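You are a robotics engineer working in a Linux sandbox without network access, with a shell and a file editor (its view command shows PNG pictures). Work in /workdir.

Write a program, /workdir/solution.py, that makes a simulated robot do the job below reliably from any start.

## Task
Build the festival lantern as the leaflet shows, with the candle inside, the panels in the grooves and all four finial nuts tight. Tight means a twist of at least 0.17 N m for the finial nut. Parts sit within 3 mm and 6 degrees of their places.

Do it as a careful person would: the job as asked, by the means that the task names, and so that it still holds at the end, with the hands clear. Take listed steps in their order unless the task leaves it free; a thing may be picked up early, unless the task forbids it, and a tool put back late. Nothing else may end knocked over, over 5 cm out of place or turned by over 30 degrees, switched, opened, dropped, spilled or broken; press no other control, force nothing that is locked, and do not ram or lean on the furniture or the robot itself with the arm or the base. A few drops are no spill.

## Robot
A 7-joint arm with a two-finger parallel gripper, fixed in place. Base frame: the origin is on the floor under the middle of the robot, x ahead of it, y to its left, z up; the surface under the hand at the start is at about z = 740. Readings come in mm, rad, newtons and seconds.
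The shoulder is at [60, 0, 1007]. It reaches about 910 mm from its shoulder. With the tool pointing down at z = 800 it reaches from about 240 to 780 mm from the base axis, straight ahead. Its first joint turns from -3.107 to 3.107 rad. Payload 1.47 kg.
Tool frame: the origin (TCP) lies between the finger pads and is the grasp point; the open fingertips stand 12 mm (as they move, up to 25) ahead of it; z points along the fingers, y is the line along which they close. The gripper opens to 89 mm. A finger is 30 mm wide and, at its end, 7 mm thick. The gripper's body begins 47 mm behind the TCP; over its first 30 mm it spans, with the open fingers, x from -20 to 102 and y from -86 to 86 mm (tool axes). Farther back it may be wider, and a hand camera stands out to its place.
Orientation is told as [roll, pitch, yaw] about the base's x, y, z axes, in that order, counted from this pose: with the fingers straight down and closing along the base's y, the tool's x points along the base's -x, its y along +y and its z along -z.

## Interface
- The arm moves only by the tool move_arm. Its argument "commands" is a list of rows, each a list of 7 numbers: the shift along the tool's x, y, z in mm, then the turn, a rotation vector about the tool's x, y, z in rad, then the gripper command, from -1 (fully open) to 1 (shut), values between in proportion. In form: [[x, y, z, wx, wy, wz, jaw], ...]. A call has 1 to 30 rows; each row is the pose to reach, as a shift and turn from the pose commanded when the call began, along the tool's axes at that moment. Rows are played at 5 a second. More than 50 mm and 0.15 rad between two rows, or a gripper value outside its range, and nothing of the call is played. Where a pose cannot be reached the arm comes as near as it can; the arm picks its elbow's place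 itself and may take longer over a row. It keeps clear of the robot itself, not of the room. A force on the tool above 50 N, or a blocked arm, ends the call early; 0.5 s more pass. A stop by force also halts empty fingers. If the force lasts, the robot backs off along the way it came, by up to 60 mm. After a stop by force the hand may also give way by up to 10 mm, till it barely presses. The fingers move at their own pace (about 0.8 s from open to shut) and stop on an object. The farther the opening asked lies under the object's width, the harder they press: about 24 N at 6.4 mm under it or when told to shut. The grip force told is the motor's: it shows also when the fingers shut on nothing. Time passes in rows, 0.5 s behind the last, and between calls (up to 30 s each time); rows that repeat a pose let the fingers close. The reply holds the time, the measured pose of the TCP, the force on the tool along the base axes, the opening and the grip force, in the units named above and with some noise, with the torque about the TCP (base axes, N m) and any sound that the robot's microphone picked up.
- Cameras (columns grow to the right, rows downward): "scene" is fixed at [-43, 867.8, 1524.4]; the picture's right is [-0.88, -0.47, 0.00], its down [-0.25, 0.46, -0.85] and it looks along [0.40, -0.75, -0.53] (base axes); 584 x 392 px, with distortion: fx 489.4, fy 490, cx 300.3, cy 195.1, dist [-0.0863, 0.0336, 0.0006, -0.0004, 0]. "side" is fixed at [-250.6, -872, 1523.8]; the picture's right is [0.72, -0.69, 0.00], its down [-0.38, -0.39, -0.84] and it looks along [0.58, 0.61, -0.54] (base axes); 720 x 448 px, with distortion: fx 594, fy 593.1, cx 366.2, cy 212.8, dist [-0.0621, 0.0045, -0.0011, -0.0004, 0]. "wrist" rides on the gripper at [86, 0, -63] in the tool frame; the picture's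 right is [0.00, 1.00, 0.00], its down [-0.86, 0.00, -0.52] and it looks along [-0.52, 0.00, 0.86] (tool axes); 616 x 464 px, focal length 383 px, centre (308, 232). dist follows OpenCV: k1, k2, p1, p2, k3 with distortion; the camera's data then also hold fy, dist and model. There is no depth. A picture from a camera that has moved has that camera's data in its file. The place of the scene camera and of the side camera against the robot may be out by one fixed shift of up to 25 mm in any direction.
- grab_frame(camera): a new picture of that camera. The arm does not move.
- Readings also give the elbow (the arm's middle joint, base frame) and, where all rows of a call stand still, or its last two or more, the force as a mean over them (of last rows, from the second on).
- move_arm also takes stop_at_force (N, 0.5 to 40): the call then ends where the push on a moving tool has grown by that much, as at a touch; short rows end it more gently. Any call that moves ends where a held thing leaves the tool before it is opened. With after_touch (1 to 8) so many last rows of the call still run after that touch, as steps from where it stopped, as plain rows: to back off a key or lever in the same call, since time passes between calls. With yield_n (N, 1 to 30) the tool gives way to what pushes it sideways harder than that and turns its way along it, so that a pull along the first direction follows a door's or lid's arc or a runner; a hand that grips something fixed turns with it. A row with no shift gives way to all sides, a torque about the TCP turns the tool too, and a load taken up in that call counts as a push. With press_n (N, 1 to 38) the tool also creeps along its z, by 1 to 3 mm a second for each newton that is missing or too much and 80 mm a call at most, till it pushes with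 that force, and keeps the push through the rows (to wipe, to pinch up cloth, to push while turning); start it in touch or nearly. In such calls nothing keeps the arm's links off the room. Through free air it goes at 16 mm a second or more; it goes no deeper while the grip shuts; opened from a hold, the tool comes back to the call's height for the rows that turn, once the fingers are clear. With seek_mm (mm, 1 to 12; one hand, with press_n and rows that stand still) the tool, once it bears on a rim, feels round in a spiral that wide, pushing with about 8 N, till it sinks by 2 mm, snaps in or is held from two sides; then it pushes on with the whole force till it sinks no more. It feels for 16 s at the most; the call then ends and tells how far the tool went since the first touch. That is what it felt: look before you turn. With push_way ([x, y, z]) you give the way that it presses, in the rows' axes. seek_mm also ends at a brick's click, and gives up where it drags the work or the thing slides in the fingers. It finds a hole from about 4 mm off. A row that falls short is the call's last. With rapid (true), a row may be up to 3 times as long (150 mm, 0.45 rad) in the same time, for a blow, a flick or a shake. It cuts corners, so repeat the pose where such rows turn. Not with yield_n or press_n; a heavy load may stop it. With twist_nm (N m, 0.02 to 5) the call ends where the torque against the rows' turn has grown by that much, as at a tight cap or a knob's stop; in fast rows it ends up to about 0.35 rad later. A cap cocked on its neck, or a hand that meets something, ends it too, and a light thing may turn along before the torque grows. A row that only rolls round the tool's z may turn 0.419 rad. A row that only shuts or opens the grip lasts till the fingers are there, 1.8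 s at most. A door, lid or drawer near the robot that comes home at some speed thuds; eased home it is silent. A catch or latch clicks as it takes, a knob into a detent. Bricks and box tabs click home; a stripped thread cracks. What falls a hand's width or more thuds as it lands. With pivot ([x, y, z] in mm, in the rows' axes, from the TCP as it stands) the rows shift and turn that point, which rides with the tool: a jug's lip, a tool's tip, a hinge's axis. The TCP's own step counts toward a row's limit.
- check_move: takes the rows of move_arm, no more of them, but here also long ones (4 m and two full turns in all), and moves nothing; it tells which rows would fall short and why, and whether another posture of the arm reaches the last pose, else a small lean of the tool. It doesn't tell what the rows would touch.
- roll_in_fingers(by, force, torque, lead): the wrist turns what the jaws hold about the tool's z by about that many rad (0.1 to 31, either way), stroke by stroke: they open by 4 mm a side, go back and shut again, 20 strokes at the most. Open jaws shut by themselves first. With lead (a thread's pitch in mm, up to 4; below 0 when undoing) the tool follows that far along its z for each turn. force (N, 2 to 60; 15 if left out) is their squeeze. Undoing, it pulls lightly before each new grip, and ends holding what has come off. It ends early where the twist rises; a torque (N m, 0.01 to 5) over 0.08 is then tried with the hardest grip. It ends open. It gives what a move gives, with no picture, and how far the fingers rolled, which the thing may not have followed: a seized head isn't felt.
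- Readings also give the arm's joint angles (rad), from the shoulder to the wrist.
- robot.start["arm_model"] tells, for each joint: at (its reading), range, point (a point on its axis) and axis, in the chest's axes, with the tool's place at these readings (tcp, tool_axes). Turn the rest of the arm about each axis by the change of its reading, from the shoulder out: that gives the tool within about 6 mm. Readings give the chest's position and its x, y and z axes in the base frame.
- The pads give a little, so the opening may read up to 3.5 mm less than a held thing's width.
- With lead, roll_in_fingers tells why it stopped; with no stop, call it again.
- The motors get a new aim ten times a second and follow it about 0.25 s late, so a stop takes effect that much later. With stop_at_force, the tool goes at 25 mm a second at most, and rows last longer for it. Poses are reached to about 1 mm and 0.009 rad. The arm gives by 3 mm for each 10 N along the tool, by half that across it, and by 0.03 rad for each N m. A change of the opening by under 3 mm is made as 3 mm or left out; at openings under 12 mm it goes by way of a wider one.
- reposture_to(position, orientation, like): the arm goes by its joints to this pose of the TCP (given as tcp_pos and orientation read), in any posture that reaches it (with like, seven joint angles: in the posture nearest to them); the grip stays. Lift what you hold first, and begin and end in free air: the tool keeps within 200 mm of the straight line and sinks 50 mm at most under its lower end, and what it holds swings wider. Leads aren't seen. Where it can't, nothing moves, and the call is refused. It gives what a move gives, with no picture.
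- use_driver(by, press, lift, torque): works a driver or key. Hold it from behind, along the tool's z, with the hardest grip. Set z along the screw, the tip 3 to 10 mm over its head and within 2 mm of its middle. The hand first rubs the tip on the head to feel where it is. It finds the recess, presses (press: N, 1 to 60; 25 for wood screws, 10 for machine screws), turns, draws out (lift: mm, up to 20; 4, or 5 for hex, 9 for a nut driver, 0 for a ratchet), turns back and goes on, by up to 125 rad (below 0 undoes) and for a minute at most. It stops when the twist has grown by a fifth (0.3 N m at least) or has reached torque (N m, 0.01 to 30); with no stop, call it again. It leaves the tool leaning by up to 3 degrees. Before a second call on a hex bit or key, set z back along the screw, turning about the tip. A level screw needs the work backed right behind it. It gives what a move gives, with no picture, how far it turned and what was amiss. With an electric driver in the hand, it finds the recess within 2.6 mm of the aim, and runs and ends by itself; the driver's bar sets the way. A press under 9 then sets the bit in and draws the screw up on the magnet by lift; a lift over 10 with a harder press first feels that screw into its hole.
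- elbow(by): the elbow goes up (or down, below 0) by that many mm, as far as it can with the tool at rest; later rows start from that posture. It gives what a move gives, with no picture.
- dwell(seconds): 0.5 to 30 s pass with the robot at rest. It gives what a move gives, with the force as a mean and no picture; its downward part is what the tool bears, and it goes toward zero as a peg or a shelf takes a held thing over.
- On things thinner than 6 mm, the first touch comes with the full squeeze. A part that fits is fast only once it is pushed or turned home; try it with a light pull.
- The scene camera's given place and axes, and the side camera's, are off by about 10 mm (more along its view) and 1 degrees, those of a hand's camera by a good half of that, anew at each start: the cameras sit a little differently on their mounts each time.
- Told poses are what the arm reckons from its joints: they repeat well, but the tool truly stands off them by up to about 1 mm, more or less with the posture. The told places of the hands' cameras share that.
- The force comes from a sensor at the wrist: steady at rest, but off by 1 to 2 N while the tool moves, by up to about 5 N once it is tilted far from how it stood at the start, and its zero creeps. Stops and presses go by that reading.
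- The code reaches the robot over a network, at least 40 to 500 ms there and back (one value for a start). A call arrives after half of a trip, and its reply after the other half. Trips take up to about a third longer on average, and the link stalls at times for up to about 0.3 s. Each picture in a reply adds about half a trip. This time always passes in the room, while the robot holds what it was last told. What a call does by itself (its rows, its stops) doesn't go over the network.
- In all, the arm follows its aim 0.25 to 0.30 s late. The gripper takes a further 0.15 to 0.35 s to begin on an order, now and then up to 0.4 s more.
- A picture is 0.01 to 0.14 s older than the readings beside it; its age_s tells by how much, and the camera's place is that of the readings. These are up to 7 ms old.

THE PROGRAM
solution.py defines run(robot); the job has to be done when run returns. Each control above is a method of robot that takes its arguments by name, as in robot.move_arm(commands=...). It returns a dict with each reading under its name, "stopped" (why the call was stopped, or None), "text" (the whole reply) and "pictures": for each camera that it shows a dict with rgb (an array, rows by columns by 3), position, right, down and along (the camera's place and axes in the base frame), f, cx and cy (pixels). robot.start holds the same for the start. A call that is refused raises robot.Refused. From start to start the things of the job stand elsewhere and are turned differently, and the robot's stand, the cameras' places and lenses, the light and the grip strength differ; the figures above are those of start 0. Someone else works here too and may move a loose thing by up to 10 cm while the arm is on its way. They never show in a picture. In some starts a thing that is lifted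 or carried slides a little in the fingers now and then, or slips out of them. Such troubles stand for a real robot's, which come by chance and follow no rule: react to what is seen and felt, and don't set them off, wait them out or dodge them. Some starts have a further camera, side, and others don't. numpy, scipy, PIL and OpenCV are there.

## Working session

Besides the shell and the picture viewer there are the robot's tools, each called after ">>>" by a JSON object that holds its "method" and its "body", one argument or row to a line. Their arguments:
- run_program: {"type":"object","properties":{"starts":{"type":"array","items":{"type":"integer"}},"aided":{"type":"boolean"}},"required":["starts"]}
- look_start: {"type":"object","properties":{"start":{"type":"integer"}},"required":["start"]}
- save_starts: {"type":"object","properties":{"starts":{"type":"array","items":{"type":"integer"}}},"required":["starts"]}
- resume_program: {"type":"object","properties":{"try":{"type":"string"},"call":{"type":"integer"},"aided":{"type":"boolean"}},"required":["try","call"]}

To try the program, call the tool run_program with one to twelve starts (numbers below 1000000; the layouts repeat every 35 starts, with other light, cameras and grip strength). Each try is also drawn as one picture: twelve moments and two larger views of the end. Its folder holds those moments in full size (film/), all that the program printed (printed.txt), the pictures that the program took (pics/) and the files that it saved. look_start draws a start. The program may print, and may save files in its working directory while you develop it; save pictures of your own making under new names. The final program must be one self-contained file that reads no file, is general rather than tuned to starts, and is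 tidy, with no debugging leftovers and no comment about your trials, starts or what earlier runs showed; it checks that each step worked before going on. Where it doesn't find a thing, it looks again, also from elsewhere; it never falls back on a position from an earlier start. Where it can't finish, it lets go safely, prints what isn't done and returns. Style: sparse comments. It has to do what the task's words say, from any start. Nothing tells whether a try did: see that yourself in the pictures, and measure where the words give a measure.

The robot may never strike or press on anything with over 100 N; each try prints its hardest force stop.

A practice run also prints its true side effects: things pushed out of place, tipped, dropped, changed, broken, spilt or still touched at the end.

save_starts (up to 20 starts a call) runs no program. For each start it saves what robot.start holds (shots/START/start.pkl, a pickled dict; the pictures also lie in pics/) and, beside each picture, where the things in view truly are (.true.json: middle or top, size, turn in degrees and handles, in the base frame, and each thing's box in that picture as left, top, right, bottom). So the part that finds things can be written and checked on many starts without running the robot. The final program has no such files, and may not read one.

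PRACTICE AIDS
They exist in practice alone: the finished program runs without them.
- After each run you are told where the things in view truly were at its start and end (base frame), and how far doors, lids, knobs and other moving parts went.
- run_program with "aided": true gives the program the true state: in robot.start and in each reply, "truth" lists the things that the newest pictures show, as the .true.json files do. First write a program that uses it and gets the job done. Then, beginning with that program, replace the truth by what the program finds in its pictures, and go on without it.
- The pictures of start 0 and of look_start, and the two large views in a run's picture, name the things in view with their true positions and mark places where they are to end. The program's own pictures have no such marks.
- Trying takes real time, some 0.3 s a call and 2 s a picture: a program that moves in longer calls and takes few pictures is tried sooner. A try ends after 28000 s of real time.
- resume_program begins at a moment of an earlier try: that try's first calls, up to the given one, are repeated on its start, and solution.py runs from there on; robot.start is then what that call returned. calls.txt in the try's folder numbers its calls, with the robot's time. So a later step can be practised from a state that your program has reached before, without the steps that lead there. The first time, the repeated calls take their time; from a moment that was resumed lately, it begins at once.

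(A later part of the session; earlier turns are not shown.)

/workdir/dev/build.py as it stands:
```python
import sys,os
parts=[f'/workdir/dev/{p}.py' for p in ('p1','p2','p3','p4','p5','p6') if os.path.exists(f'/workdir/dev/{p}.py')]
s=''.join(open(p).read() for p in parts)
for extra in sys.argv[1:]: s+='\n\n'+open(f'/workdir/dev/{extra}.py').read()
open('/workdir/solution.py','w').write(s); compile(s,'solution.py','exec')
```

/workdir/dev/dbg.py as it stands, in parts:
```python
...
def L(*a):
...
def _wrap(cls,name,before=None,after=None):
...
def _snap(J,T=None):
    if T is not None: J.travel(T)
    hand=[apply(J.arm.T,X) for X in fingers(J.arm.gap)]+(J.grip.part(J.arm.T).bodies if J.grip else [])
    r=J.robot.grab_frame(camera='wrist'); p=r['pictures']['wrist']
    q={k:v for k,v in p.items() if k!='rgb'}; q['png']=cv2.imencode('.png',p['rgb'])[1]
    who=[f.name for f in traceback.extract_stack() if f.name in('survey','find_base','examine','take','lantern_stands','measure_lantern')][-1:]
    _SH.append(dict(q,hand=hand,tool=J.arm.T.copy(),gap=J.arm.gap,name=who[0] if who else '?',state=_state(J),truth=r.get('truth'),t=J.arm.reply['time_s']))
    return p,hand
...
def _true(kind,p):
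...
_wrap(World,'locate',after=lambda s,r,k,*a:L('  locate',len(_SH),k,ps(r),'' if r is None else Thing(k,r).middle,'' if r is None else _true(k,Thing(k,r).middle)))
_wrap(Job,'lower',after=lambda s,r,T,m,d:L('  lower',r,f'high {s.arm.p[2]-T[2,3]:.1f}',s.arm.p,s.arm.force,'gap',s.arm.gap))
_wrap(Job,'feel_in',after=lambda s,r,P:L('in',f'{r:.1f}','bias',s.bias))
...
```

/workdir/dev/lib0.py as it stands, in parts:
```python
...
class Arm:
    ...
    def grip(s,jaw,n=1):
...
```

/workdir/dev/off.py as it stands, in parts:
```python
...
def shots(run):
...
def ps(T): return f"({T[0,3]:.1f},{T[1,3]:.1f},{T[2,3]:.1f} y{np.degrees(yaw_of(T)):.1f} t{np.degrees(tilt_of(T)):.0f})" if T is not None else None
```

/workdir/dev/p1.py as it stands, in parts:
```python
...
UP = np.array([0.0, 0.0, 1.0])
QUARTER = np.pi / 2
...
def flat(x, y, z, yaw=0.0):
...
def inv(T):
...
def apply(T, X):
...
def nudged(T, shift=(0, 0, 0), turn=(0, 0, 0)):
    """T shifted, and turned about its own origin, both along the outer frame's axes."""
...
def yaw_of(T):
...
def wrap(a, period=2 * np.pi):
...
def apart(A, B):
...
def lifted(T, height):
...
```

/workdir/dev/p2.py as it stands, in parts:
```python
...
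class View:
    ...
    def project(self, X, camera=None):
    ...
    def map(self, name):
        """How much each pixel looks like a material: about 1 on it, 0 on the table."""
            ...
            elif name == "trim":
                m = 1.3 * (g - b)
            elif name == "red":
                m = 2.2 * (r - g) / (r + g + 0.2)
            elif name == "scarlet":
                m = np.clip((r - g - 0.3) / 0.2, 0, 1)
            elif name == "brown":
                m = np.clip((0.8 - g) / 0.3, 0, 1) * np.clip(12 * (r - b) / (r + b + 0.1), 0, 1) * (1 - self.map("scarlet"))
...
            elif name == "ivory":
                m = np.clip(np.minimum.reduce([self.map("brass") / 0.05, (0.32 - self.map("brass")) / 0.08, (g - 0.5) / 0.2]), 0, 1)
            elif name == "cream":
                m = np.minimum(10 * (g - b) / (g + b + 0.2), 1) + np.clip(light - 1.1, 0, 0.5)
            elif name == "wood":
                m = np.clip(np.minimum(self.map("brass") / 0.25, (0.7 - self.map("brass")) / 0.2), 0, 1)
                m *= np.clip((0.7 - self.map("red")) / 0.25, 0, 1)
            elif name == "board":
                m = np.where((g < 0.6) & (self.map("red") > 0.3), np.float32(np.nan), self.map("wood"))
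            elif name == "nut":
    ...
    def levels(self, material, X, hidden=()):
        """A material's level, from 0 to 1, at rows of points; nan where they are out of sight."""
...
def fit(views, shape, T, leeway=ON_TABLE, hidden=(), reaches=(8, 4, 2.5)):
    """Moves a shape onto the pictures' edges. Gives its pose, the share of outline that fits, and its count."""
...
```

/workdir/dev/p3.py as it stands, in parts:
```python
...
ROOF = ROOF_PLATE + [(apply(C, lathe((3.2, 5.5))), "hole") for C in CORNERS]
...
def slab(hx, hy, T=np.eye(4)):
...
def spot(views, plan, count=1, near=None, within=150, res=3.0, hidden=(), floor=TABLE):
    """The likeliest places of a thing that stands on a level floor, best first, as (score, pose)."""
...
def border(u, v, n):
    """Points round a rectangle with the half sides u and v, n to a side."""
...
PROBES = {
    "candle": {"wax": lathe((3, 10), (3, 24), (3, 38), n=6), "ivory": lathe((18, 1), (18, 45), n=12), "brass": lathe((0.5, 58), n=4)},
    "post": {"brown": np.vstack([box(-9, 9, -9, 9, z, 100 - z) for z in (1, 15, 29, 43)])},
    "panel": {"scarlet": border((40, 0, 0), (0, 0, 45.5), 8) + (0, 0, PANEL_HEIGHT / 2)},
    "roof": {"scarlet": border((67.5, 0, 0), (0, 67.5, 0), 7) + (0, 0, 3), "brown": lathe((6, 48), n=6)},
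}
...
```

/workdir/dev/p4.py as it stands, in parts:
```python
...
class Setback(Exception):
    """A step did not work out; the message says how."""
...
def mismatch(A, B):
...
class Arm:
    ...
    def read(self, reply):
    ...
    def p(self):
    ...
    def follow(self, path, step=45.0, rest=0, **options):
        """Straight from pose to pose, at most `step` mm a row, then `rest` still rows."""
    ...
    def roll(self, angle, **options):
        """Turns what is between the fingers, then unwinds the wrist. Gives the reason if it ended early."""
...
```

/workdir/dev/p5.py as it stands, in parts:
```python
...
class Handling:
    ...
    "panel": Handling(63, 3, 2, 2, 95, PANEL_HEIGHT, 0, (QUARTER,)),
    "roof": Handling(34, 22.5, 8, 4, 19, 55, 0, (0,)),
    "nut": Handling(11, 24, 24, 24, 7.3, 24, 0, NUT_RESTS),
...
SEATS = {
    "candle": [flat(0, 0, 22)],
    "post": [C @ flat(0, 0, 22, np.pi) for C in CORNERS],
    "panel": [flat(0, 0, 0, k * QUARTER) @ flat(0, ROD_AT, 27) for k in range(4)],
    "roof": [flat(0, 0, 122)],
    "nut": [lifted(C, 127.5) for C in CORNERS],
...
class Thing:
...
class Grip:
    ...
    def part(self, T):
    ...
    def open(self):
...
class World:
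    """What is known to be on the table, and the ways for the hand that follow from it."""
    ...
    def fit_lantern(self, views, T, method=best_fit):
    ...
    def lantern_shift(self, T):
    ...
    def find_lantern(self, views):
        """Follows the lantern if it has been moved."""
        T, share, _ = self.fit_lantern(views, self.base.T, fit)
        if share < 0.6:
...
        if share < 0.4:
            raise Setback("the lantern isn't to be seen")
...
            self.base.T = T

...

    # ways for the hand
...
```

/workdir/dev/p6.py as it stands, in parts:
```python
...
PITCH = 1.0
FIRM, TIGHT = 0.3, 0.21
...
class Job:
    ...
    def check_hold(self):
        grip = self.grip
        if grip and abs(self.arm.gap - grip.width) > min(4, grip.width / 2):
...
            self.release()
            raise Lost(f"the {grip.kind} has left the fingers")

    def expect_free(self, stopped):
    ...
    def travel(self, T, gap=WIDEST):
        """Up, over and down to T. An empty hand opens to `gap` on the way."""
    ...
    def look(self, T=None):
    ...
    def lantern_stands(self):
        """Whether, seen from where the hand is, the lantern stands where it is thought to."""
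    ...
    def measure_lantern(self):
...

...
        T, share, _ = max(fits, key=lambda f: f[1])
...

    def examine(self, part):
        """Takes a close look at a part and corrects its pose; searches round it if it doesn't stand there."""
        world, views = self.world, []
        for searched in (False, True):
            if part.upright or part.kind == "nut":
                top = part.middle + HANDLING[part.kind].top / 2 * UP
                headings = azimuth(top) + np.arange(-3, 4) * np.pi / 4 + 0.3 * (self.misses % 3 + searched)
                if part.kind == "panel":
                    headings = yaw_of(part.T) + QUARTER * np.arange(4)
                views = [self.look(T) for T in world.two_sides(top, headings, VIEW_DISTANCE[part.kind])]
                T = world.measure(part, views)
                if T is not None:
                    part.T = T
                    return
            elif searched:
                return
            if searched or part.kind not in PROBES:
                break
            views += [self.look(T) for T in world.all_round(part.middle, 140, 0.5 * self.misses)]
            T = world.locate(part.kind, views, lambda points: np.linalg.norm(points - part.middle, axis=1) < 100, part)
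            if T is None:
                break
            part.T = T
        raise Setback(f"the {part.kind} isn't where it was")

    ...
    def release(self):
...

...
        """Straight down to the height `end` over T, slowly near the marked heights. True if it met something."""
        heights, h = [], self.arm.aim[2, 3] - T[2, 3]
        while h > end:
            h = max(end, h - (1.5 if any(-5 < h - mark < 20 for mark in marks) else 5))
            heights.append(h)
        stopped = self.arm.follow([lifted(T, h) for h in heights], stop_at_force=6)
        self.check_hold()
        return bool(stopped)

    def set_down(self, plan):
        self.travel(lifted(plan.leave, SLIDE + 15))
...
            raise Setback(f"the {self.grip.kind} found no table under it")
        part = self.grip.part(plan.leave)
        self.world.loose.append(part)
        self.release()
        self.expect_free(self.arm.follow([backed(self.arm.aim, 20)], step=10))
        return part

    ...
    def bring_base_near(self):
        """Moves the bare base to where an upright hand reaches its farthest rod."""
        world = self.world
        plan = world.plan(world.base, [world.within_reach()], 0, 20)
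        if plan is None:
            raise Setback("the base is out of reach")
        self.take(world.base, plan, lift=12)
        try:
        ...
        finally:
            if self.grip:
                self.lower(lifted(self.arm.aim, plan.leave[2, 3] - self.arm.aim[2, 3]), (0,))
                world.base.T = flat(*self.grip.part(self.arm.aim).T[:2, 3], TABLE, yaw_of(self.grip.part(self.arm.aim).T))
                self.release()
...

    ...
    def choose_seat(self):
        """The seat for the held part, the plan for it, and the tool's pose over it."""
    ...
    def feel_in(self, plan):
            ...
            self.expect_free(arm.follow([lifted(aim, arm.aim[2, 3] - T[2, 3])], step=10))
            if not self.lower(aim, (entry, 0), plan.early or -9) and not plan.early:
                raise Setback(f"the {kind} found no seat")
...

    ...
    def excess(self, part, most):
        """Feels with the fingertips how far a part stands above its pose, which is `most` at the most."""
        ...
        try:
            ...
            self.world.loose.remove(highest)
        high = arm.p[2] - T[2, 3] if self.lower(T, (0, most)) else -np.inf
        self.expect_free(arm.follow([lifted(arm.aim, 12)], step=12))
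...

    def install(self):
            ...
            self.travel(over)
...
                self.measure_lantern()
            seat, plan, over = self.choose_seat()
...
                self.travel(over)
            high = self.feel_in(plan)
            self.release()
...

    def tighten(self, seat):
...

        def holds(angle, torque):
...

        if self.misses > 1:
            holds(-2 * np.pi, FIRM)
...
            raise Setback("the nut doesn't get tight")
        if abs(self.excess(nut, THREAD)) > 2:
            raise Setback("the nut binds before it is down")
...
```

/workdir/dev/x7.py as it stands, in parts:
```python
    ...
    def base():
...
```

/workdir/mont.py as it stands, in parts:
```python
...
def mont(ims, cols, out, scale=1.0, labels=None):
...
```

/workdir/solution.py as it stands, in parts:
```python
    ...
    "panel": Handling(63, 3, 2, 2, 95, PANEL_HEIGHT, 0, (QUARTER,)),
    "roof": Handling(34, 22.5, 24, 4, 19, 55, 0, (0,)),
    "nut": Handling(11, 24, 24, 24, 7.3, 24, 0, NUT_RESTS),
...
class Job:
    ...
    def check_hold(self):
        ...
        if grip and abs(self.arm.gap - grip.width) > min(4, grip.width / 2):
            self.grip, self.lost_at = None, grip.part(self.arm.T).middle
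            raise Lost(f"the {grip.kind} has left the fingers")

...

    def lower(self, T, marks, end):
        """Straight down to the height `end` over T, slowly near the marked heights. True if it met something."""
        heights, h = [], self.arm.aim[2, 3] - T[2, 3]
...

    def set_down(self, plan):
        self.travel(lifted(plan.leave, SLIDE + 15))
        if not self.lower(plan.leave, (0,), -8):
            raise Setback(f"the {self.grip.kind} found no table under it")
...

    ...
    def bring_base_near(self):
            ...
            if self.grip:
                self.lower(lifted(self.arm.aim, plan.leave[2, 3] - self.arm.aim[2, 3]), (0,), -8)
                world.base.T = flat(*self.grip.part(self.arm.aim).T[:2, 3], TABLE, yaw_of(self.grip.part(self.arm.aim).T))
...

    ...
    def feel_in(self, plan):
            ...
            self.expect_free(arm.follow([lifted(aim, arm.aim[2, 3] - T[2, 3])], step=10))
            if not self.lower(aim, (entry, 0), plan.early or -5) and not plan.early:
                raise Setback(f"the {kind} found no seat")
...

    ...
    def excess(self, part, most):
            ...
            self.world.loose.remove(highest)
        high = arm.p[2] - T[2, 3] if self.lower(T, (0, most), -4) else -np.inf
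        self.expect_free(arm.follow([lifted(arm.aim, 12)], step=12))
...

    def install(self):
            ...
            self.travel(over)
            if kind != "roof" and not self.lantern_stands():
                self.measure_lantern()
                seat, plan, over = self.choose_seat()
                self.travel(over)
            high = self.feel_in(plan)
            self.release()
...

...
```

```bash
cd /workdir
python3 - <<'EOF'
def sub(p,*pairs):
    s=open(p).read()
    for a,b in pairs:
        assert s.count(a)==1,(p,a,s.count(a)); s=s.replace(a,b)
    open(p,'w').write(s)
sub('dev/p6.py',
('''            self.grip, self.lost_at = None, grip.part(self.arm.T).middle
''','''            self.lost_at = grip.part(self.arm.T).middle
            self.release()
'''),
('''    def lower(self, T, marks, end):
''','''    def lower(self, T, marks, end=-9):
'''),
('if not self.lower(plan.leave, (0,), -8):','if not self.lower(plan.leave, (0,)):'),
('plan.leave[2, 3] - self.arm.aim[2, 3]), (0,), -8)','plan.leave[2, 3] - self.arm.aim[2, 3]), (0,))'),
('plan.early or -5)','plan.early or -9)'),
('self.lower(T, (0, most), -4)','self.lower(T, (0, most))'),
('''    def examine(self, part):
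''','''    def sight_roof(self):
        """Sees how the roof hangs in the fingers, since its round knob lets it turn."""
        view = self.look()
        view.hand = view.hand[:2]
        fits = [fit([view], ROOF, lifted(self.grip.part(self.arm.T).T, -slid), (3, 3, 5, 0.02, 0.02, 0.1), reaches=(14, 8, 4, 2.5))
                for slid in (0, 5, 10)]
        T, share, _ = max(fits, key=lambda f: f[1])
        if share > 0.5:
            self.grip.tool = inv(T) @ self.arm.T

    def examine(self, part):
'''),
('''            if kind != "roof" and not self.lantern_stands():
                self.measure_lantern()
                seat, plan, over = self.choose_seat()
                self.travel(over)
''','''            if kind == "roof":
                self.sight_roof()
            elif not self.lantern_stands():
                self.measure_lantern()
            seat, plan, over = self.choose_seat()
            if mismatch(over, self.arm.aim) > 0.1:
                self.travel(over)
'''),
('''        def holds(angle, torque):
            stopped = arm.roll(angle, force=15, torque=torque, lead=PITCH)
            self.expect_free(arm.follow([lifted(home, max(0.5, arm.p[2] - home[2, 3]))], step=10))
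            return "twist" in (stopped or "")

        if self.misses > 1:
            holds(-2 * np.pi, FIRM)
        run_down = any(holds(angle, torque) for angle, torque in ((18, FIRM), (18, FIRM), (8, FIRM), (6, TIGHT)))
        if not run_down or not (holds(1.5, FIRM) or holds(1.5, TIGHT)):
            raise Setback("the nut doesn't get tight")
''','''        def holds(angle, torque):
            stuck = "twist" in (arm.roll(angle, force=15, torque=torque, lead=PITCH) or "")
            self.expect_free(arm.follow([lifted(home, 0.5 if stuck else max(0.5, arm.p[2] - home[2, 3]))], step=10))
            return stuck

        if self.misses > 1:
            holds(-2 * np.pi, FIRM)
        # The pads may slip short of the firm twist; the nut must then at least bear the lesser one.
        run_down = any(holds(18, TIGHT) for _ in range(3))
        if not run_down or not any(holds(1.5, torque) for torque in (FIRM, FIRM, TIGHT, TIGHT, TIGHT)):
            raise Setback("the nut doesn't get tight")
'''))
sub('dev/p5.py',
('"roof": Handling(34, 22.5, 24, 4','"roof": Handling(34, 22.5, 8, 4'),
('''        T, share, _ = self.fit_lantern(views, self.base.T, fit)
        if share > 0.5 and self.lantern_shift(T) < 2:
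            return
        layer = ("red", 128, [slab(69, 69)]) if self.fitted["roof"] else ("dark", 15, [slab(67, 67)])
        guesses = [G @ flat(0, 0, 0, k * QUARTER) for _, G in spot(views, ([layer], QUARTER), 3, self.base.T, 220) for k in range(4)]
        fits = [self.fit_lantern(views, G, fit) for G in guesses]
        T = max(fits, key=lambda f: f[1] * f[2] * (1 - 0.04 * abs(wrap(yaw_of(f[0]) - yaw_of(self.base.T)))))[0]
        T, share, _ = self.fit_lantern(views, T)
        if share < 0.4:
            raise Setback("the lantern isn't to be seen")
        self.base.T = T
''','''        T, share, _ = self.fit_lantern(views, self.base.T, fit)
        if share < 0.6:
            fits = [self.fit_lantern(views, guess) for guess in [self.base.T] + self.lantern_guesses(views)]
            T, share, _ = max(fits, key=lambda f: f[1] * f[2])
        if share < 0.4:
            raise Setback("the lantern isn't to be seen")
        if self.lantern_shift(T) > 2:
            self.base.T = T

    def lantern_guesses(self, views):
        """Poses near the last known one at which the lantern's edges all lie on its colours."""
        edges = [border((w, 0, 0), (0, w, 0), 6) + z * UP for w, z in ((65, 3), (62, 21), (67, 125))[:2 + len(self.fitted["roof"])]]
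        edges += [apply(SEATS["post"][k], PROBES["post"]["brown"][::2]) for k in self.fitted["post"]]
        moves, found = np.mgrid[-150:151:5, -150:151:5, 0:1].reshape(3, -1).T, []
        for turn in np.linspace(-0.75, 0.75, 13):
            T = nudged(self.base.T, turn=(0, 0, turn))
            X = apply(T, np.vstack(edges)) + moves[:, None]
            scores = sum(np.nansum(v.levels("lantern", X) - 0.6, 1) for v in views)
            found += [(scores[k], nudged(T, moves[k])) for k in np.argsort(-scores)[:150]]
        guesses = []
        for _, T in sorted(found, key=lambda f: -f[0]):
            if len(guesses) < 3 and all(apart(T, other) > 25 for other in guesses):
                guesses.append(T)
        return guesses
'''))
sub('dev/p2.py',
('''            elif name == "ivory":
''','''            elif name == "lantern":
                m = self.map("brown") + self.map("scarlet")
            elif name == "ivory":
'''))
EOF
cat > t.py <<'EOF'
exec(open('/workdir/dev/off.py').read())
import time
rng=np.random.default_rng(1)
for run,s in (('021_start9',9),('021_start1',1),('020_start0',0),('015_start2',2),('015_start4',4)):
    V=shots(run)
    idx=[i for i in range(7,len(V)-6) if all(v.name=='survey' for v in V[i:i+7]) and V[i-1].name!='survey']
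    for i in idx[:1]+idx[3:5]:
        S=V[i].state
        W=World(None); W.base=Thing('base',S['base']); W.fitted={k:list(x) for k,x in S['fitted'].items()}; W.loose=[Thing(*t[:2]) for t in S['loose']]
        W.find_lantern(V[i:i+7]); B=W.base.T; out=[]
        for k in range(5):
            a=rng.uniform(0,6.3); d=rng.uniform(15,105); W.base.T=nudged(B,(d*np.cos(a),d*np.sin(a),0),(0,0,rng.uniform(-.6,.6)))
            t=time.time()
            try: W.find_lantern(V[i:i+7]); out.append(f'{W.lantern_shift(B):.1f}')
            except Setback: out.append('lost')
        print(run,i,{k[:3]:len(x) for k,x in W.fitted.items()},ps(B),out,f'{time.time()-t:.1f}s')
EOF
python3 t.py
```

```text
021_start9 50 {'can': 1, 'pos': 4, 'pan': 3, 'roo': 0, 'nut': 0} (490.0,415.9,740.0 y17.8 t0) ['0.4', '0.4', '0.4', '0.4', '0.4'] 2.7s
021_start9 104 {'can': 1, 'pos': 4, 'pan': 3, 'roo': 0, 'nut': 0} (484.7,420.7,740.0 y17.8 t0) ['0.0', '0.0', '0.0', '0.0', '0.0'] 2.6s
021_start1 55 {'can': 1, 'pos': 4, 'pan': 4, 'roo': 0, 'nut': 0} (502.7,409.7,740.0 y64.0 t0) ['0.3', '0.3', '0.3', '0.3', '0.3'] 2.5s
021_start1 105 {'can': 1, 'pos': 4, 'pan': 4, 'roo': 1, 'nut': 1} (502.7,409.7,740.0 y64.0 t0) ['0.8', '0.9', '0.9', '0.9', '0.9'] 2.3s
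021_start1 120 {'can': 1, 'pos': 4, 'pan': 4, 'roo': 1, 'nut': 2} (502.7,409.7,740.0 y64.0 t0) ['0.6', '0.6', '0.6', '0.6', '0.6'] 2.4s
020_start0 14 {'can': 0, 'pos': 0, 'pan': 0, 'roo': 0, 'nut': 0} (531.7,-158.2,740.0 y25.1 t0) ['0.2', '0.2', '0.2', '0.2', '0.2'] 2.2s
015_start2 14 {'can': 0, 'pos': 0, 'pan': 0, 'roo': 0, 'nut': 0} (439.0,445.1,740.0 y9.7 t0) ['0.4', '0.4', '0.4', '0.4', '0.4'] 2.4s
015_start4 30 {'can': 1, 'pos': 3, 'pan': 0, 'roo': 0, 'nut': 0} (404.3,454.6,740.0 y26.7 t0) ['0.3', '0.3', '0.3', '0.3', '0.3'] 2.1s
```

```bash
cd /workdir; echo "NOSCREW=True" > dev/c1.py; python3 - <<'EOF'
p='/workdir/dev/dbg.py'; s=open(p).read()
s=s.replace("_wrap(Job,'lower',after=lambda s,r,T,m,d:","_wrap(Job,'sight_roof',before=lambda s:L('  roof thought',ps(s.grip.part(s.arm.T).T)),after=lambda s,r:L('  roof seen',ps(s.grip.part(s.arm.T).T),_true('roof',s.arm.p)))\n_wrap(Job,'lower',after=lambda s,r,T,*a:")
s=s.replace("'lantern_stands','measure_lantern')]","'lantern_stands','measure_lantern','sight_roof')]")
open(p,'w').write(s)
EOF
python3 dev/build.py dbg c1
cat > lg.sh <<'EOF'
#!/bin/bash
# lg.sh RUN [context]: the log round each setback, and a digest of the rest
f=/workdir/runs/$1/log.txt
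grep -v -E "recheck|  lantern .* d(0|1)\.[0-9] " $f | sed -E 's/ TRUE/ T/; s/ (leaflet|post rack|nut board|panel rack)\([-0-9,]*\)//g' | cut -c1-210 | grep -E -B${2:-2} -A${3:-5} "SETBACK|DROP|Traceback"
EOF
chmod +x lg.sh
```

```text
(no output)
```

>>> {"method": "run_program", "body": {
  "starts": [0,4,5,9],
  "aided": true
}}

```text
start 0: the program ran to its end; ended at 1051 s after 473 calls; force stops 0; side effects: none; picture: runs/022_start0/film.png
truly, at the start (base frame, mm): lantern base middle [532.0, -158.0, 810.0], turned -65.0 degrees; electric candle middle [382.0, -17.0, 774.0], turned -77.0 degrees; lantern roof middle [608.0, 44.0, 767.0], turned 6.0 degrees; grooved post middle [402.0, 249.0, 802.0], turned -53.0 degrees; grooved post middle [444.0, 193.0, 802.0], turned 37.0 degrees; grooved post middle [346.0, 207.0, 802.0], turned 127.0 degrees; grooved post middle [388.0, 151.0, 802.0], turned -143.0 degrees; lantern panel middle [416.0, -360.0, 799.0], turned -92.0 degrees; lantern panel middle [466.0, -362.0, 799.0], turned -92.0 degrees; lantern panel middle [516.0, -363.0, 799.0], turned -92.0 degrees; lantern panel middle [566.0, -365.0, 799.0], turned -92.0 degrees; finial nut middle [381.0, -240.0, 752.0], turned -67.0 degrees; finial nut middle [302.0, -323.0, 752.0], turned 16.0 degrees; finial nut middle [323.0, -380.0, 752.0], turned 130.0 degrees; finial nut middle [334.0, -259.0, 752.0], turned 106.0 degrees; panel holder middle [492.0, -363.0, 753.0], turned -92.0 degrees
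truly, at the end (base frame, mm): lantern base middle [532.0, -158.0, 810.0], turned -65.0 degrees; electric candle middle [532.0, -159.0, 796.0], turned -52.0 degrees; lantern roof middle [532.0, -158.0, 889.0], turned 25.0 degrees; grooved post middle [596.0, -181.0, 812.0], turned 116.0 degrees; grooved post middle [468.0, -135.0, 812.0], turned -65.0 degrees; grooved post middle [509.0, -222.0, 812.0], turned 24.0 degrees; grooved post middle [555.0, -95.0, 812.0], turned -155.0 degrees; lantern panel middle [512.0, -114.0, 814.0], turned 25.0 degrees; lantern panel middle [488.0, -179.0, 814.0], turned -65.0 degrees; lantern panel middle [553.0, -202.0, 814.0], turned 25.0 degrees; lantern panel middle [575.0, -138.0, 814.0], turned -65.0 degrees; finial nut middle [468.0, -135.0, 886.0], turned -57.0 degrees; finial nut middle [555.0, -94.0, 886.0], turned 116.0 degrees; finial nut middle [509.0, -222.0, 886.0], turned 107.0 degrees; finial nut middle [596.0, -181.0, 886.0], turned 102.0 degrees; panel holder middle [489.0, -362.0, 753.0], turned -92.0 degrees
Setback: the roof has moved
Setback: the nut has left the fingers
END {'candle': 1, 'post': 4, 'panel': 4, 'roof': 1, 'nut': 4} tight 4 1051s real 1330s cpu 81

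start 4: the program ran to its end; ended at 1370 s after 729 calls; force stops 0; side effects: none; picture: runs/022_start4/film.png
truly, at the start (base frame, mm): lantern base middle [404.0, 454.0, 810.0], turned -63.0 degrees; electric candle middle [314.0, 255.0, 774.0], turned -164.0 degrees; lantern roof middle [353.0, 684.0, 767.0], turned 151.0 degrees; grooved post middle [149.0, 518.0, 802.0], turned -55.0 degrees; grooved post middle [189.0, 460.0, 802.0], turned 35.0 degrees; grooved post middle [92.0, 477.0, 802.0], turned 125.0 degrees; grooved post middle [132.0, 420.0, 802.0], turned -145.0 degrees; lantern panel middle [482.0, 209.0, 799.0], turned -31.0 degrees; lantern panel middle [508.0, 251.0, 799.0], turned -31.0 degrees; lantern panel middle [534.0, 294.0, 799.0], turned -31.0 degrees; lantern panel middle [560.0, 337.0, 799.0], turned -31.0 degrees; finial nut middle [433.0, 121.0, 752.0], turned -162.0 degrees; finial nut middle [569.0, 84.0, 764.0], turned -96.0 degrees; finial nut middle [319.0, 162.0, 752.0], turned 132.0 degrees; finial nut middle [694.0, 232.0, 752.0], turned 170.0 degrees; panel holder middle [522.0, 274.0, 753.0], turned -31.0 degrees
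truly, at the end (base frame, mm): lantern base middle [404.0, 454.0, 810.0], turned -63.0 degrees; electric candle middle [404.0, 455.0, 796.0], turned 178.0 degrees; lantern roof middle [405.0, 455.0, 889.0], turned 117.0 degrees; grooved post middle [426.0, 519.0, 812.0], turned -153.0 degrees; grooved post middle [383.0, 390.0, 812.0], turned 25.0 degrees; grooved post middle [340.0, 476.0, 812.0], turned -63.0 degrees; grooved post middle [469.0, 433.0, 812.0], turned 117.0 degrees; lantern panel middle [427.0, 412.0, 814.0], turned 27.0 degrees; lantern panel middle [384.0, 498.0, 814.0], turned 26.0 degrees; lantern panel middle [362.0, 434.0, 814.0], turned 117.0 degrees; lantern panel middle [448.0, 477.0, 814.0], turned 117.0 degrees; finial nut middle [383.0, 390.0, 886.0], turned -135.0 degrees; finial nut middle [469.0, 433.0, 886.0], turned -96.0 degrees; finial nut middle [426.0, 519.0, 886.0], turned 160.0 degrees; finial nut middle [340.0, 476.0, 886.0], turned 169.0 degrees; post holder middle [141.0, 469.0, 755.0], turned -55.0 degrees
Setback: the post has left the fingers
Setback: the post has left the fingers
Setback: the hand finds no grip on the post
Setback: the hand finds no grip on the post
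Setback: the fingers didn't get the nut
END {'candle': 1, 'post': 4, 'panel': 4, 'roof': 1, 'nut': 4} tight 4 1370s real 1803s cpu 122

start 5: the program ran to its end; ended at 1507 s after 778 calls; force stops 0; side effects: none; picture: runs/022_start5/film.png
truly, at the start (base frame, mm): lantern base middle [454.0, 382.0, 810.0], turned -61.0 degrees; electric candle middle [290.0, 236.0, 774.0], turned 152.0 degrees; lantern roof middle [331.0, 527.0, 767.0], turned -136.0 degrees; grooved post middle [174.0, 520.0, 802.0], turned -52.0 degrees; grooved post middle [217.0, 465.0, 802.0], turned 38.0 degrees; grooved post middle [118.0, 477.0, 802.0], turned 128.0 degrees; grooved post middle [161.0, 422.0, 802.0], turned -142.0 degrees; lantern panel middle [548.0, 104.0, 799.0], turned -38.0 degrees; lantern panel middle [579.0, 143.0, 799.0], turned -38.0 degrees; lantern panel middle [609.0, 183.0, 799.0], turned -38.0 degrees; lantern panel middle [640.0, 222.0, 799.0], turned -38.0 degrees; finial nut middle [713.0, 312.0, 752.0], turned -51.0 degrees; finial nut middle [365.0, 239.0, 752.0], turned 51.0 degrees; finial nut middle [778.0, 144.0, 752.0], turned -14.0 degrees; finial nut middle [621.0, 364.0, 752.0], turned 86.0 degrees; post holder middle [168.0, 471.0, 755.0], turned -52.0 degrees
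truly, at the end (base frame, mm): lantern base middle [454.0, 382.0, 810.0], turned -61.0 degrees; electric candle middle [454.0, 382.0, 796.0], turned 136.0 degrees; lantern roof middle [455.0, 382.0, 889.0], turned -151.0 degrees; grooved post middle [389.0, 400.0, 812.0], turned -60.0 degrees; grooved post middle [436.0, 317.0, 812.0], turned 29.0 degrees; grooved post middle [519.0, 364.0, 812.0], turned 119.0 degrees; grooved post middle [473.0, 447.0, 812.0], turned -150.0 degrees; lantern panel middle [478.0, 340.0, 814.0], turned 29.0 degrees; lantern panel middle [431.0, 424.0, 814.0], turned 29.0 degrees; lantern panel middle [412.0, 359.0, 814.0], turned 119.0 degrees; lantern panel middle [496.0, 405.0, 814.0], turned 119.0 degrees; finial nut middle [322.0, 598.0, 730.0], turned 34.0 degrees; finial nut middle [473.0, 447.0, 886.0], turned 92.0 degrees; finial nut middle [520.0, 363.0, 886.0], turned 4.0 degrees; finial nut middle [436.0, 316.0, 886.0], turned 153.0 degrees; leaflet middle [645.0, 591.0, 873.0], turned -51.0 degrees
Setback: the panel has left the fingers
Setback: the roof has left the fingers
Setback: the nut has left the fingers
Setback: no nut is to be seen
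Setback: no nut is to be seen
Setback: no nut is to be seen
Setback: no nut is to be seen
Setback: no nut is to be seen
Setback: no nut is to be seen
Setback: no nut is to be seen
Setback: no nut is to be seen
Not done: 1 x nut to be fitted, 1 x nut to be tightened
END {'candle': 1, 'post': 4, 'panel': 4, 'roof': 1, 'nut': 3} tight 3 1507s real 2471s cpu 126

start 9: the program ran to its end; ended at 723 s after 378 calls; force stops 0; side effects: lantern nut2 is still touched; picture: runs/022_start9/film.png
truly, at the start (base frame, mm): lantern base middle [550.0, 464.0, 810.0], turned -72.0 degrees; electric candle middle [357.0, 364.0, 774.0], turned 21.0 degrees; lantern roof middle [402.0, 643.0, 767.0], turned -172.0 degrees; grooved post middle [256.0, 562.0, 802.0], turned -70.0 degrees; grooved post middle [280.0, 496.0, 802.0], turned 20.0 degrees; grooved post middle [190.0, 538.0, 802.0], turned 110.0 degrees; grooved post middle [214.0, 472.0, 802.0], turned -160.0 degrees; lantern panel middle [599.0, 282.0, 799.0], turned -55.0 degrees; lantern panel middle [640.0, 311.0, 799.0], turned -55.0 degrees; lantern panel middle [680.0, 340.0, 799.0], turned -55.0 degrees; lantern panel middle [721.0, 369.0, 799.0], turned -55.0 degrees; finial nut middle [462.0, 277.0, 752.0], turned 56.0 degrees; finial nut middle [569.0, 97.0, 752.0], turned -35.0 degrees; finial nut middle [743.0, 180.0, 752.0], turned 165.0 degrees; finial nut middle [793.0, 270.0, 752.0], turned -26.0 degrees; post holder middle [235.0, 517.0, 755.0], turned -70.0 degrees
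truly, at the end (base frame, mm): lantern base middle [489.0, 415.0, 810.0], turned -72.0 degrees; electric candle middle [489.0, 416.0, 796.0], turned -36.0 degrees; lantern roof middle [489.0, 415.0, 889.0], turned -162.0 degrees; grooved post middle [429.0, 447.0, 812.0], turned -72.0 degrees; grooved post middle [520.0, 476.0, 812.0], turned -160.0 degrees; grooved post middle [458.0, 355.0, 812.0], turned 18.0 degrees; grooved post middle [550.0, 384.0, 812.0], turned 106.0 degrees; lantern panel middle [504.0, 370.0, 814.0], turned 18.0 degrees; lantern panel middle [474.0, 461.0, 814.0], turned 18.0 degrees; lantern panel middle [443.0, 401.0, 814.0], turned 108.0 degrees; lantern panel middle [535.0, 431.0, 814.0], turned -72.0 degrees; finial nut middle [520.0, 476.0, 886.0], turned -31.0 degrees; finial nut middle [458.0, 355.0, 886.0], turned 0.0 degrees; finial nut middle [743.0, 180.0, 972.0], turned 165.0 degrees; finial nut middle [793.0, 270.0, 752.0], turned -26.0 degrees; finial holder middle [781.0, 164.0, 750.0], turned -35.0 degrees
Setback: it found no way there; nothing moved
Setback: it found no way there; nothing moved
Setback: it found no way there; nothing moved
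Setback: it found no way there; nothing moved
Setback: it found no way there; nothing moved
Setback: it found no way there; nothing moved
Setback: it found no way there; nothing moved
Setback: it found no way there; nothing moved
~~~~~~~~~~~~~~~~^^^^^^^^^^^^^^^^^^^^^^^^^^^^^^^^^^^^^^^^^^^^^^^^^^^^^^^^^
                                                like=self.chain.joints(T).tolist()))
                                                ^^^^^^^^^^^^^^^^^^^^^^^^^^^^^^^^^^^
  File "solution.py", line 1683, in g
    def g(**k): _N[0]+=1; return f(**k)
                                 ~^^^^^
           ~~~~~~~~~~~~^^
Refused: it found no way there; nothing moved

END {'candle': 1, 'post': 4, 'panel': 4, 'roof': 1, 'nut': 2} tight 2 716s real 988s cpu 55
```

```bash
cd /workdir; echo == 0; ./lg.sh 022_start0 2 4; grep -E "roof (thought|seen)" runs/022_start*/log.txt | cut -c6-150; echo == 4; ./lg.sh 022_start4 2 7
```

```text
== 0
[553s c243] in 0.1 bias [0. 0. 0.]
[576s c258] examine 51 roof (608.1,43.4,740.0 y6.1 t0) [608.1  43.4 767.5] T [608.0, 44.0, 767.0] y6.0 t0
[583s c262] !! SETBACK in take the roof has moved (608.0,43.7,859.5 y-38.9 t180) gap 42.1
[640s c297] survey 63 base (531.8,-158.3,740.0 y25.2 t0) roof(650,120) nut(338,-258) nut(305,-321) nut(383,-240) nut(326,-378)
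[667s c309] examine 67 roof (651.0,121.7,740.0 y16.0 t0) [651.  121.7 767.5] T [651.0, 122.0, 767.0] y16.0 t0
[684s c316] take roof (651.0,121.7,791.0 y-29.0 t180) leave (531.8,-158.3,913.0 y-19.8 t180) early 0 gap 22.3 grip 23.9
[690s c319]   roof thought (531.9,-157.9,910.8 y25.4 t0)
--
[936s c415] take nut (322.7,-380.0,767.7 y-60.0 t180) leave (508.7,-222.1,901.7 y-79.8 t180) early 0 gap 23.7 grip 23.9
[938s c416] stop: stopped in row 4: the held thing left the tool; the commanded pose is now the measured one
[940s c417] !! SETBACK in travel the nut has left the fingers (322.4,-380.1,889.7 y-59.8 t180) gap 38.9
[994s c451] survey 97 base (531.8,-158.3,740.0 y25.2 t0) nut(383,-300)
[1011s c457] examine 99 nut (382.9,-297.5,739.8 y0.0 t0) [ 382.9 -297.5  751.8] T [383.0, -297.0, 752.0] y141.0 t0
[1030s c464] take nut (382.9,-297.5,767.8 y-45.0 t180) leave (508.7,-222.1,901.7 y-79.8 t180) early 0 gap 23.7 grip 24.1
[1045s c470]   lower True high 0.1 [ 508.7 -222.4  901.8] [ 0.7 -0.3  0.1] gap 23.7
022_start0/log.txt:[690s c319]   roof thought (531.9,-157.9,910.8 y25.4 t0)
022_start0/log.txt:[690s c320]   roof seen (531.5,-158.2,910.2 y25.3 t0) TRUE [531.0, -158.0, 938.0] y25.0 t0
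022_start4/log.txt:[1051s c573]   roof thought (404.3,454.9,911.3 y26.8 t0)
022_start4/log.txt:[1051s c574]   roof seen (404.1,454.8,910.2 y26.7 t1) TRUE [404.0, 455.0, 939.0] y117.0 t0
022_start5/log.txt:[769s c393]   roof thought (454.0,381.2,911.1 y29.1 t0)
022_start5/log.txt:[769s c394]   roof seen (453.1,380.9,910.2 y28.9 t0) TRUE [454.0, 381.0, 938.0] y-151.0 t0
022_start9/log.txt:[558s c299]   roof thought (489.8,415.8,910.5 y17.9 t0)
022_start9/log.txt:[558s c300]   roof seen (489.7,415.6,908.8 y18.1 t0) TRUE [489.0, 415.0, 937.0] y-162.0 t0
== 4
[184s c100] take post (91.6,478.2,834.0 y34.5 t180) leave (425.6,519.1,844.0 y116.7 t180) early 0 gap 19.9 grip 27.7
[188s c102] swing: the held thing left the tool; the commanded pose is now the measured one None
[190s c103] !! SETBACK in travel the post has left the fingers (334.1,534.0,1005.4 y94.7 t179) gap 34.6
[233s c137]   locate 33 post (297.9,539.0,749.8 y-90.4 t90) [247.9 539.3 749.8] T [248.0, 539.0, 750.0] y-86.0 t90
[233s c137] survey 33 base (404.2,454.7,740.0 y26.7 t0) roof(353,684) post(189,464) post(147,520) panel(558,338) panel(533,295) panel(509,251) panel(484,208) nut(569,81) nut(320,165) nut(692,231) nut(434,123) p
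[258s c149]   locate 37 post (298.2,540.1,749.8 y-89.9 t90) [248.2 539.9 749.8] T [248.0, 539.0, 750.0] y-86.0 t90
[258s c149] examine 37 post (298.2,540.1,749.8 y-89.9 t90) [248.2 539.9 749.8] T [248.0, 539.0, 750.0] y-86.0 t90
[275s c156] take post (266.5,540.0,771.5 y-179.9 t150) leave (224.0,331.2,808.3 y-179.3 t120) early 2 gap 19.9 grip 28.9
[291s c160]   lower True high -0.1 [224.1 331.4 808.2] [-0.6 -0.6  1.1] gap 19.9
[294s c162] set down (245.8,331.5,740.0 y-89.3 t0)
--
[320s c177] take post (245.7,332.3,822.0 y90.7 t180) leave (425.6,519.1,844.0 y26.7 t180) early 0 gap 19.9 grip 28.4
[323s c179] swing: the held thing left the tool; the commanded pose is now the measured one None
[324s c180] !! SETBACK in travel the post has left the fingers (328.5,431.9,992.6 y62.2 t179) gap 34.6
[372s c214]   locate 52 post (164.4,390.4,749.8 y116.5 t90) [209.1 412.7 749.8] T [210.0, 411.0, 750.0] y117.0 t90
[372s c214] survey 52 base (404.2,454.7,740.0 y26.7 t0) roof(353,684) post(192,461) post(150,517) panel(562,339) panel(535,297) panel(507,255) panel(480,213) nut(320,165) nut(569,84) nut(692,234) nut(434,123) p
[387s c220] examine 54 post (189.5,461.2,752.0 y36.5 t0) [189.5 461.2 802. ] T [189.0, 460.0, 802.0] y35.0 t0
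[402s c227] take post (189.5,461.2,834.0 y36.5 t180) leave (382.9,390.2,844.0 y26.7 t180) early 0 gap 19.9 grip 28.0
[421s c234]   lower True high -0.4 [383.  390.  843.6] [ 0.4 -0.4  0.4] gap 19.9
[421s c234] in -0.4 bias [0.7 0.  0. ]
[444s c249]   locate 60 post (165.7,388.4,749.8 y117.4 t90) [210.1 411.4 749.8] T [210.0, 411.0, 750.0] y117.0 t90
[444s c249] examine 60 post (165.7,388.4,749.8 y117.4 t90) [210.1 411.4 749.8] T [210.0, 411.0, 750.0] y117.0 t90
[444s c249] !! SETBACK in fetch the hand finds no grip on the post (208.9,412.4,889.6 y-152.4 t180) gap 88.9
[488s c282]   locate 71 post (254.2,434.3,749.8 y-62.8 t90) [209.8 411.5 749.8] T [210.0, 411.0, 750.0] y117.0 t90
[488s c282] survey 71 base (404.2,454.7,740.0 y26.7 t0) roof(353,684) post(150,517) panel(558,341) panel(533,298) panel(509,254) panel(484,211) nut(569,81) nut(320,165) nut(692,231) nut(434,123) post*(254,434)
[514s c294]   locate 75 post (165.6,388.8,749.8 y117.4 t90) [210.  411.8 749.8] T [210.0, 411.0, 750.0] y117.0 t90
[514s c294] examine 75 post (165.6,388.8,749.8 y117.4 t90) [210.  411.8 749.8] T [210.0, 411.0, 750.0] y117.0 t90
[514s c294] !! SETBACK in fetch the hand finds no grip on the post (209.7,411.5,889.6 y-123.9 t180) gap 88.9
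[562s c327]   locate 86 post (253.2,435.7,749.8 y-61.8 t90) [209.2 412.1 749.8] T [210.0, 411.0, 750.0] y117.0 t90
[562s c327] survey 86 base (404.2,454.7,740.0 y26.7 t0) roof(353,684) post(150,520) panel(558,341) panel(533,298) panel(509,254) panel(484,211) nut(569,81) nut(320,165) nut(692,231) nut(434,123) post*(253,436)
[576s c333] examine 88 post (148.7,518.4,752.0 y-51.5 t0) [148.7 518.4 802. ] T [149.0, 518.0, 802.0] y-55.0 t0
[590s c340] take post (148.7,518.4,834.0 y128.5 t180) leave (425.6,519.1,844.0 y26.7 t180) early 0 gap 19.9 grip 28.2
[607s c347]   lower True high 1.9 [426.5 519.4 845.9] [0.5 0.  1.4] gap 19.9
[607s c347] in 1.9 bias [0.7 0.  0. ]
[616s c352]   lower True high 0.4 [426.7 519.1 887.3] [ 0.3 -0.1  1.5] gap 12.2
--
[1131s c606] in 0.7 bias [0.7 0.  0. ]
[1146s c615] examine 137 nut (433.4,121.0,740.6 y0.0 t0) [433.4 121.  752.6] T [433.0, 121.0, 752.0] y-162.0 t0
[1168s c622] !! SETBACK in take the fingers didn't get the nut (433.7,121.0,768.5 y15.0 t180) gap 43.0
[1214s c657] survey 149 base (404.2,454.7,740.0 y26.7 t0) nut(569,81) nut(377,198) nut(692,234)
[1228s c663] examine 151 nut (375.4,194.6,740.2 y0.0 t0) [375.4 194.6 752.2] T [376.0, 194.0, 752.0] y-158.0 t0
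[1251s c670] take nut (375.4,194.6,768.2 y30.0 t180) leave (382.9,390.2,901.7 y56.7 t180) early 0 gap 23.4 grip 27.8
[1264s c676]   lower True high 0.7 [383.2 390.1 902.4] [1.3 0.9 0.7] gap 23.4
[1264s c676] in 0.7 bias [0.7 0.  0. ]
[1278s c685] examine 155 nut (569.2,84.0,752.2 y0.0 t0) [569.2  84.  764.2] T [569.0, 84.0, 764.0] y-96.0 t0
[1297s c692] take nut (569.2,84.0,780.2 y15.0 t180) leave (468.7,433.3,901.7 y11.7 t180) early 0 gap 23.4 grip 27.7
```

```bash
cd /workdir; echo == 5; ./lg.sh 022_start5 2 7 | head -48; echo == 9; grep -v "^ " runs/022_start9/log.txt | grep -B4 -m1 Traceback | cut -c1-200; tail -3 runs/022_start9/calls.txt | cut -c1-400
```

```text
== 5
[418s c207] take panel (577.4,141.1,831.5 y-37.9 t180) leave (430.7,423.4,846.5 y29.2 t180) early 0 gap 2.8 grip 24.5
[420s c208] stop: stopped in row 5: the held thing left the tool; the commanded pose is now the measured one
[422s c209] !! SETBACK in travel the panel has left the fingers (576.8,140.8,960.7 y-37.9 t180) gap 18.0
[469s c243]   locate 51 panel None  
[469s c243] survey 51 base (454.1,381.5,740.0 y29.2 t0) roof(332,525) panel(640,220) panel(609,181) panel(577,143) nut(368,237) nut(710,309) nut(620,360) nut(773,144)
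[486s c249] examine 53 panel (576.9,140.0,752.0 y142.4 t0) [576.9 140.  799. ] T [577.0, 141.0, 799.0] y-38.0 t2
[502s c256] take panel (576.9,140.0,831.5 y-37.6 t180) leave (430.7,423.4,846.5 y29.2 t180) early 0 gap 2.8 grip 24.9
[521s c263]   lower True high -0.3 [430.8 423.6 846.2] [-0.2 -0.1  0. ] gap 2.8
[521s c263] in -0.3 bias [0. 0. 0.]
[534s c272] examine 57 panel (605.5,177.7,752.0 y142.3 t0) [605.5 177.7 799. ] T [606.0, 178.0, 799.0] y-38.0 t3
--
[667s c335] take roof (331.4,526.7,791.0 y44.4 t180) leave (454.1,381.5,913.0 y29.2 t180) early 0 gap 22.8 grip 27.8
[668s c336] stop: stopped in row 5: the held thing left the tool; the commanded pose is now the measured one
[670s c337] !! SETBACK in travel the roof has left the fingers (331.7,526.0,930.9 y44.6 t180) gap 38.0
[723s c371] survey 79 base (454.1,381.5,740.0 y29.2 t0) roof(332,522) nut(365,243) nut(776,144) nut(620,363) nut(710,312)
[749s c383] examine 83 roof (331.7,523.4,740.0 y43.8 t0) [331.7 523.4 767.5] T [331.0, 523.0, 767.0] y-136.0 t0
[764s c390] take roof (331.7,523.4,791.0 y43.8 t180) leave (454.1,381.5,913.0 y29.2 t180) early 0 gap 22.8 grip 27.4
[769s c393]   roof thought (454.0,381.2,911.1 y29.1 t0)
[769s c394]   roof seen (453.1,380.9,910.2 y28.9 t0) T [454.0, 381.0, 938.0] y-151.0 t0
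[780s c398]   lower True high -0.6 [455.  382.1 913.3] [-0.3  0.1 -0.4] gap 22.8
[780s c398] in -0.6 bias [0. 0. 0.]
--
[945s c466] take nut (712.8,311.3,768.9 y30.0 t170) leave (324.1,559.9,769.7 y64.7 t170) early 0 gap 23.6 grip 28.2
[951s c469] stop: stopped in row 2: the held thing left the tool; the commanded pose is now the measured one
[954s c470] !! SETBACK in travel the nut has left the fingers (324.4,560.2,940.6 y64.7 t170) gap 38.8
[1000s c504] survey 107 base (454.1,381.5,740.0 y29.2 t0) nut(776,144)
[1018s c511] examine 109 nut (778.5,143.4,738.9 y0.0 t0) [778.5 143.4 750.9] T [778.0, 144.0, 752.0] y-14.0 t0
[1038s c519] take nut (777.6,143.4,768.6 y0.0 t170) leave (324.1,559.9,769.7 y64.7 t170) early 0 gap 23.2 grip 28.0
[1054s c523]   lower True high -1.0 [324.4 561.  768.7] [-0.4  0.3 -0.2] gap 23.2
[1057s c525] set down (324.5,560.7,740.0 y64.7 t0)
[1069s c533] examine 112 nut (323.9,560.4,739.4 y0.0 t0) [323.9 560.4 751.4] T [324.0, 560.0, 752.0] y50.0 t0
[1090s c540] take nut (323.9,560.4,767.4 y60.0 t180) leave (519.5,363.1,901.7 y14.2 t180) early 0 gap 23.6 grip 27.7
[1107s c546]   lower True high -1.0 [519.8 363.2 900.7] [0.  0.5 0. ] gap 23.6
[1107s c546] in -1.0 bias [0. 0. 0.]
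[1109s c547] !! SETBACK in fetch no nut is to be seen (519.8,363.2,900.7 y14.3 t180) gap 39.2
[1158s c582] survey 125 base (454.1,381.5,740.0 y29.2 t0)
[1158s c582] !! SETBACK in fetch no nut is to be seen (454.5,381.6,1009.9 y-149.8 t180) gap 88.8
[1216s c615] survey 136 base (454.1,381.5,740.0 y29.2 t0)
[1216s c615] !! SETBACK in fetch no nut is to be seen (454.6,381.5,1010.1 y-120.9 t180) gap 88.8
[1274s c648] survey 147 base (454.1,381.5,740.0 y29.2 t0)
[1274s c648] !! SETBACK in fetch no nut is to be seen (454.5,381.2,1010.0 y-92.2 t180) gap 88.8
[1334s c681] survey 158 base (454.1,381.5,740.0 y29.2 t0)
[1334s c681] !! SETBACK in fetch no nut is to be seen (454.2,381.6,1010.4 y-63.6 t180) gap 88.8
[1386s c711] survey 168 base (454.1,381.5,740.0 y29.2 t0)
[1386s c711] !! SETBACK in fetch no nut is to be seen (454.0,381.1,1009.6 y-34.9 t180) gap 88.8
[1443s c744] survey 179 base (454.1,381.5,740.0 y29.2 t0)
[1443s c744] !! SETBACK in fetch no nut is to be seen (454.2,381.5,1010.1 y-6.7 t180) gap 88.8
[1500s c777] survey 190 base (454.1,381.5,740.0 y29.2 t0)
== 9
[675s c350] in -0.2 bias [-0.7  0.   0. ]
[692s c360] examine 66 nut (743.2,179.7,739.7 y0.0 t0) [743.2 179.7 751.7] TRUE [743.0, 180.0, 752.0] y165.0 t0
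[706s c365]   recheck 67 (743.7,179.4,739.7 y0.0 t0) 0.6
[714s c368] take nut (735.8,184.0,769.7 y-30.0 t130) leave (588.8,109.5,770.1 y102.6 t130) early 0 gap 23.1 grip 28.3
[716s c378] Traceback (most recent call last):
367 712.5 s move_arm
368 713.9 s move_arm
369 716.2 s move_arm
```

```bash
cd /workdir; cat > t.py <<'EOF'
exec(open('/workdir/dev/off.py').read())
V=shots('022_start5')
ims=[]
for i in range(96,108):
    v=V[i]; tr=[(q['centre'],q['tilt']) for q in (v.truth or []) if 'nut' in q['name'] and q['centre'][1]>500]
    uv=v.project(np.array([322,598,740.]))
    if 30<uv[0]<586 and 30<uv[1]<434:
        print(i,v.name,v.t,tr,uv)
        x,y=uv.astype(int); im=v.rgb[:,:,::-1].copy(); cv2.circle(im,(x,y),30,(0,255,0),1); ims.append(im)
mont(ims[:2]+ims[-2:],2,'/workdir/pics/t1.png',0.9)
EOF
python3 t.py
```

```text
96 survey 959.3 [([319.0, 597.0, 730.0], 180)] [479.15 180.44]
97 survey 962.4 [([319.0, 598.0, 730.0], 180)] [277.04 146.58]
98 survey 965.5 [([318.0, 597.0, 730.0], 180)] [ 77.73 203.43]
103 survey 987.0 [([318.0, 597.0, 730.0], 180)] [277.58 144.05]
104 survey 991.5 [([318.0, 597.0, 730.0], 180)] [269.79  78.91]
105 survey 995.9 [([318.0, 597.0, 730.0], 180)] [338.41  76.44]
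106 survey 1000.2 [([318.0, 597.0, 730.0], 180)] [335.25 143.39]
```

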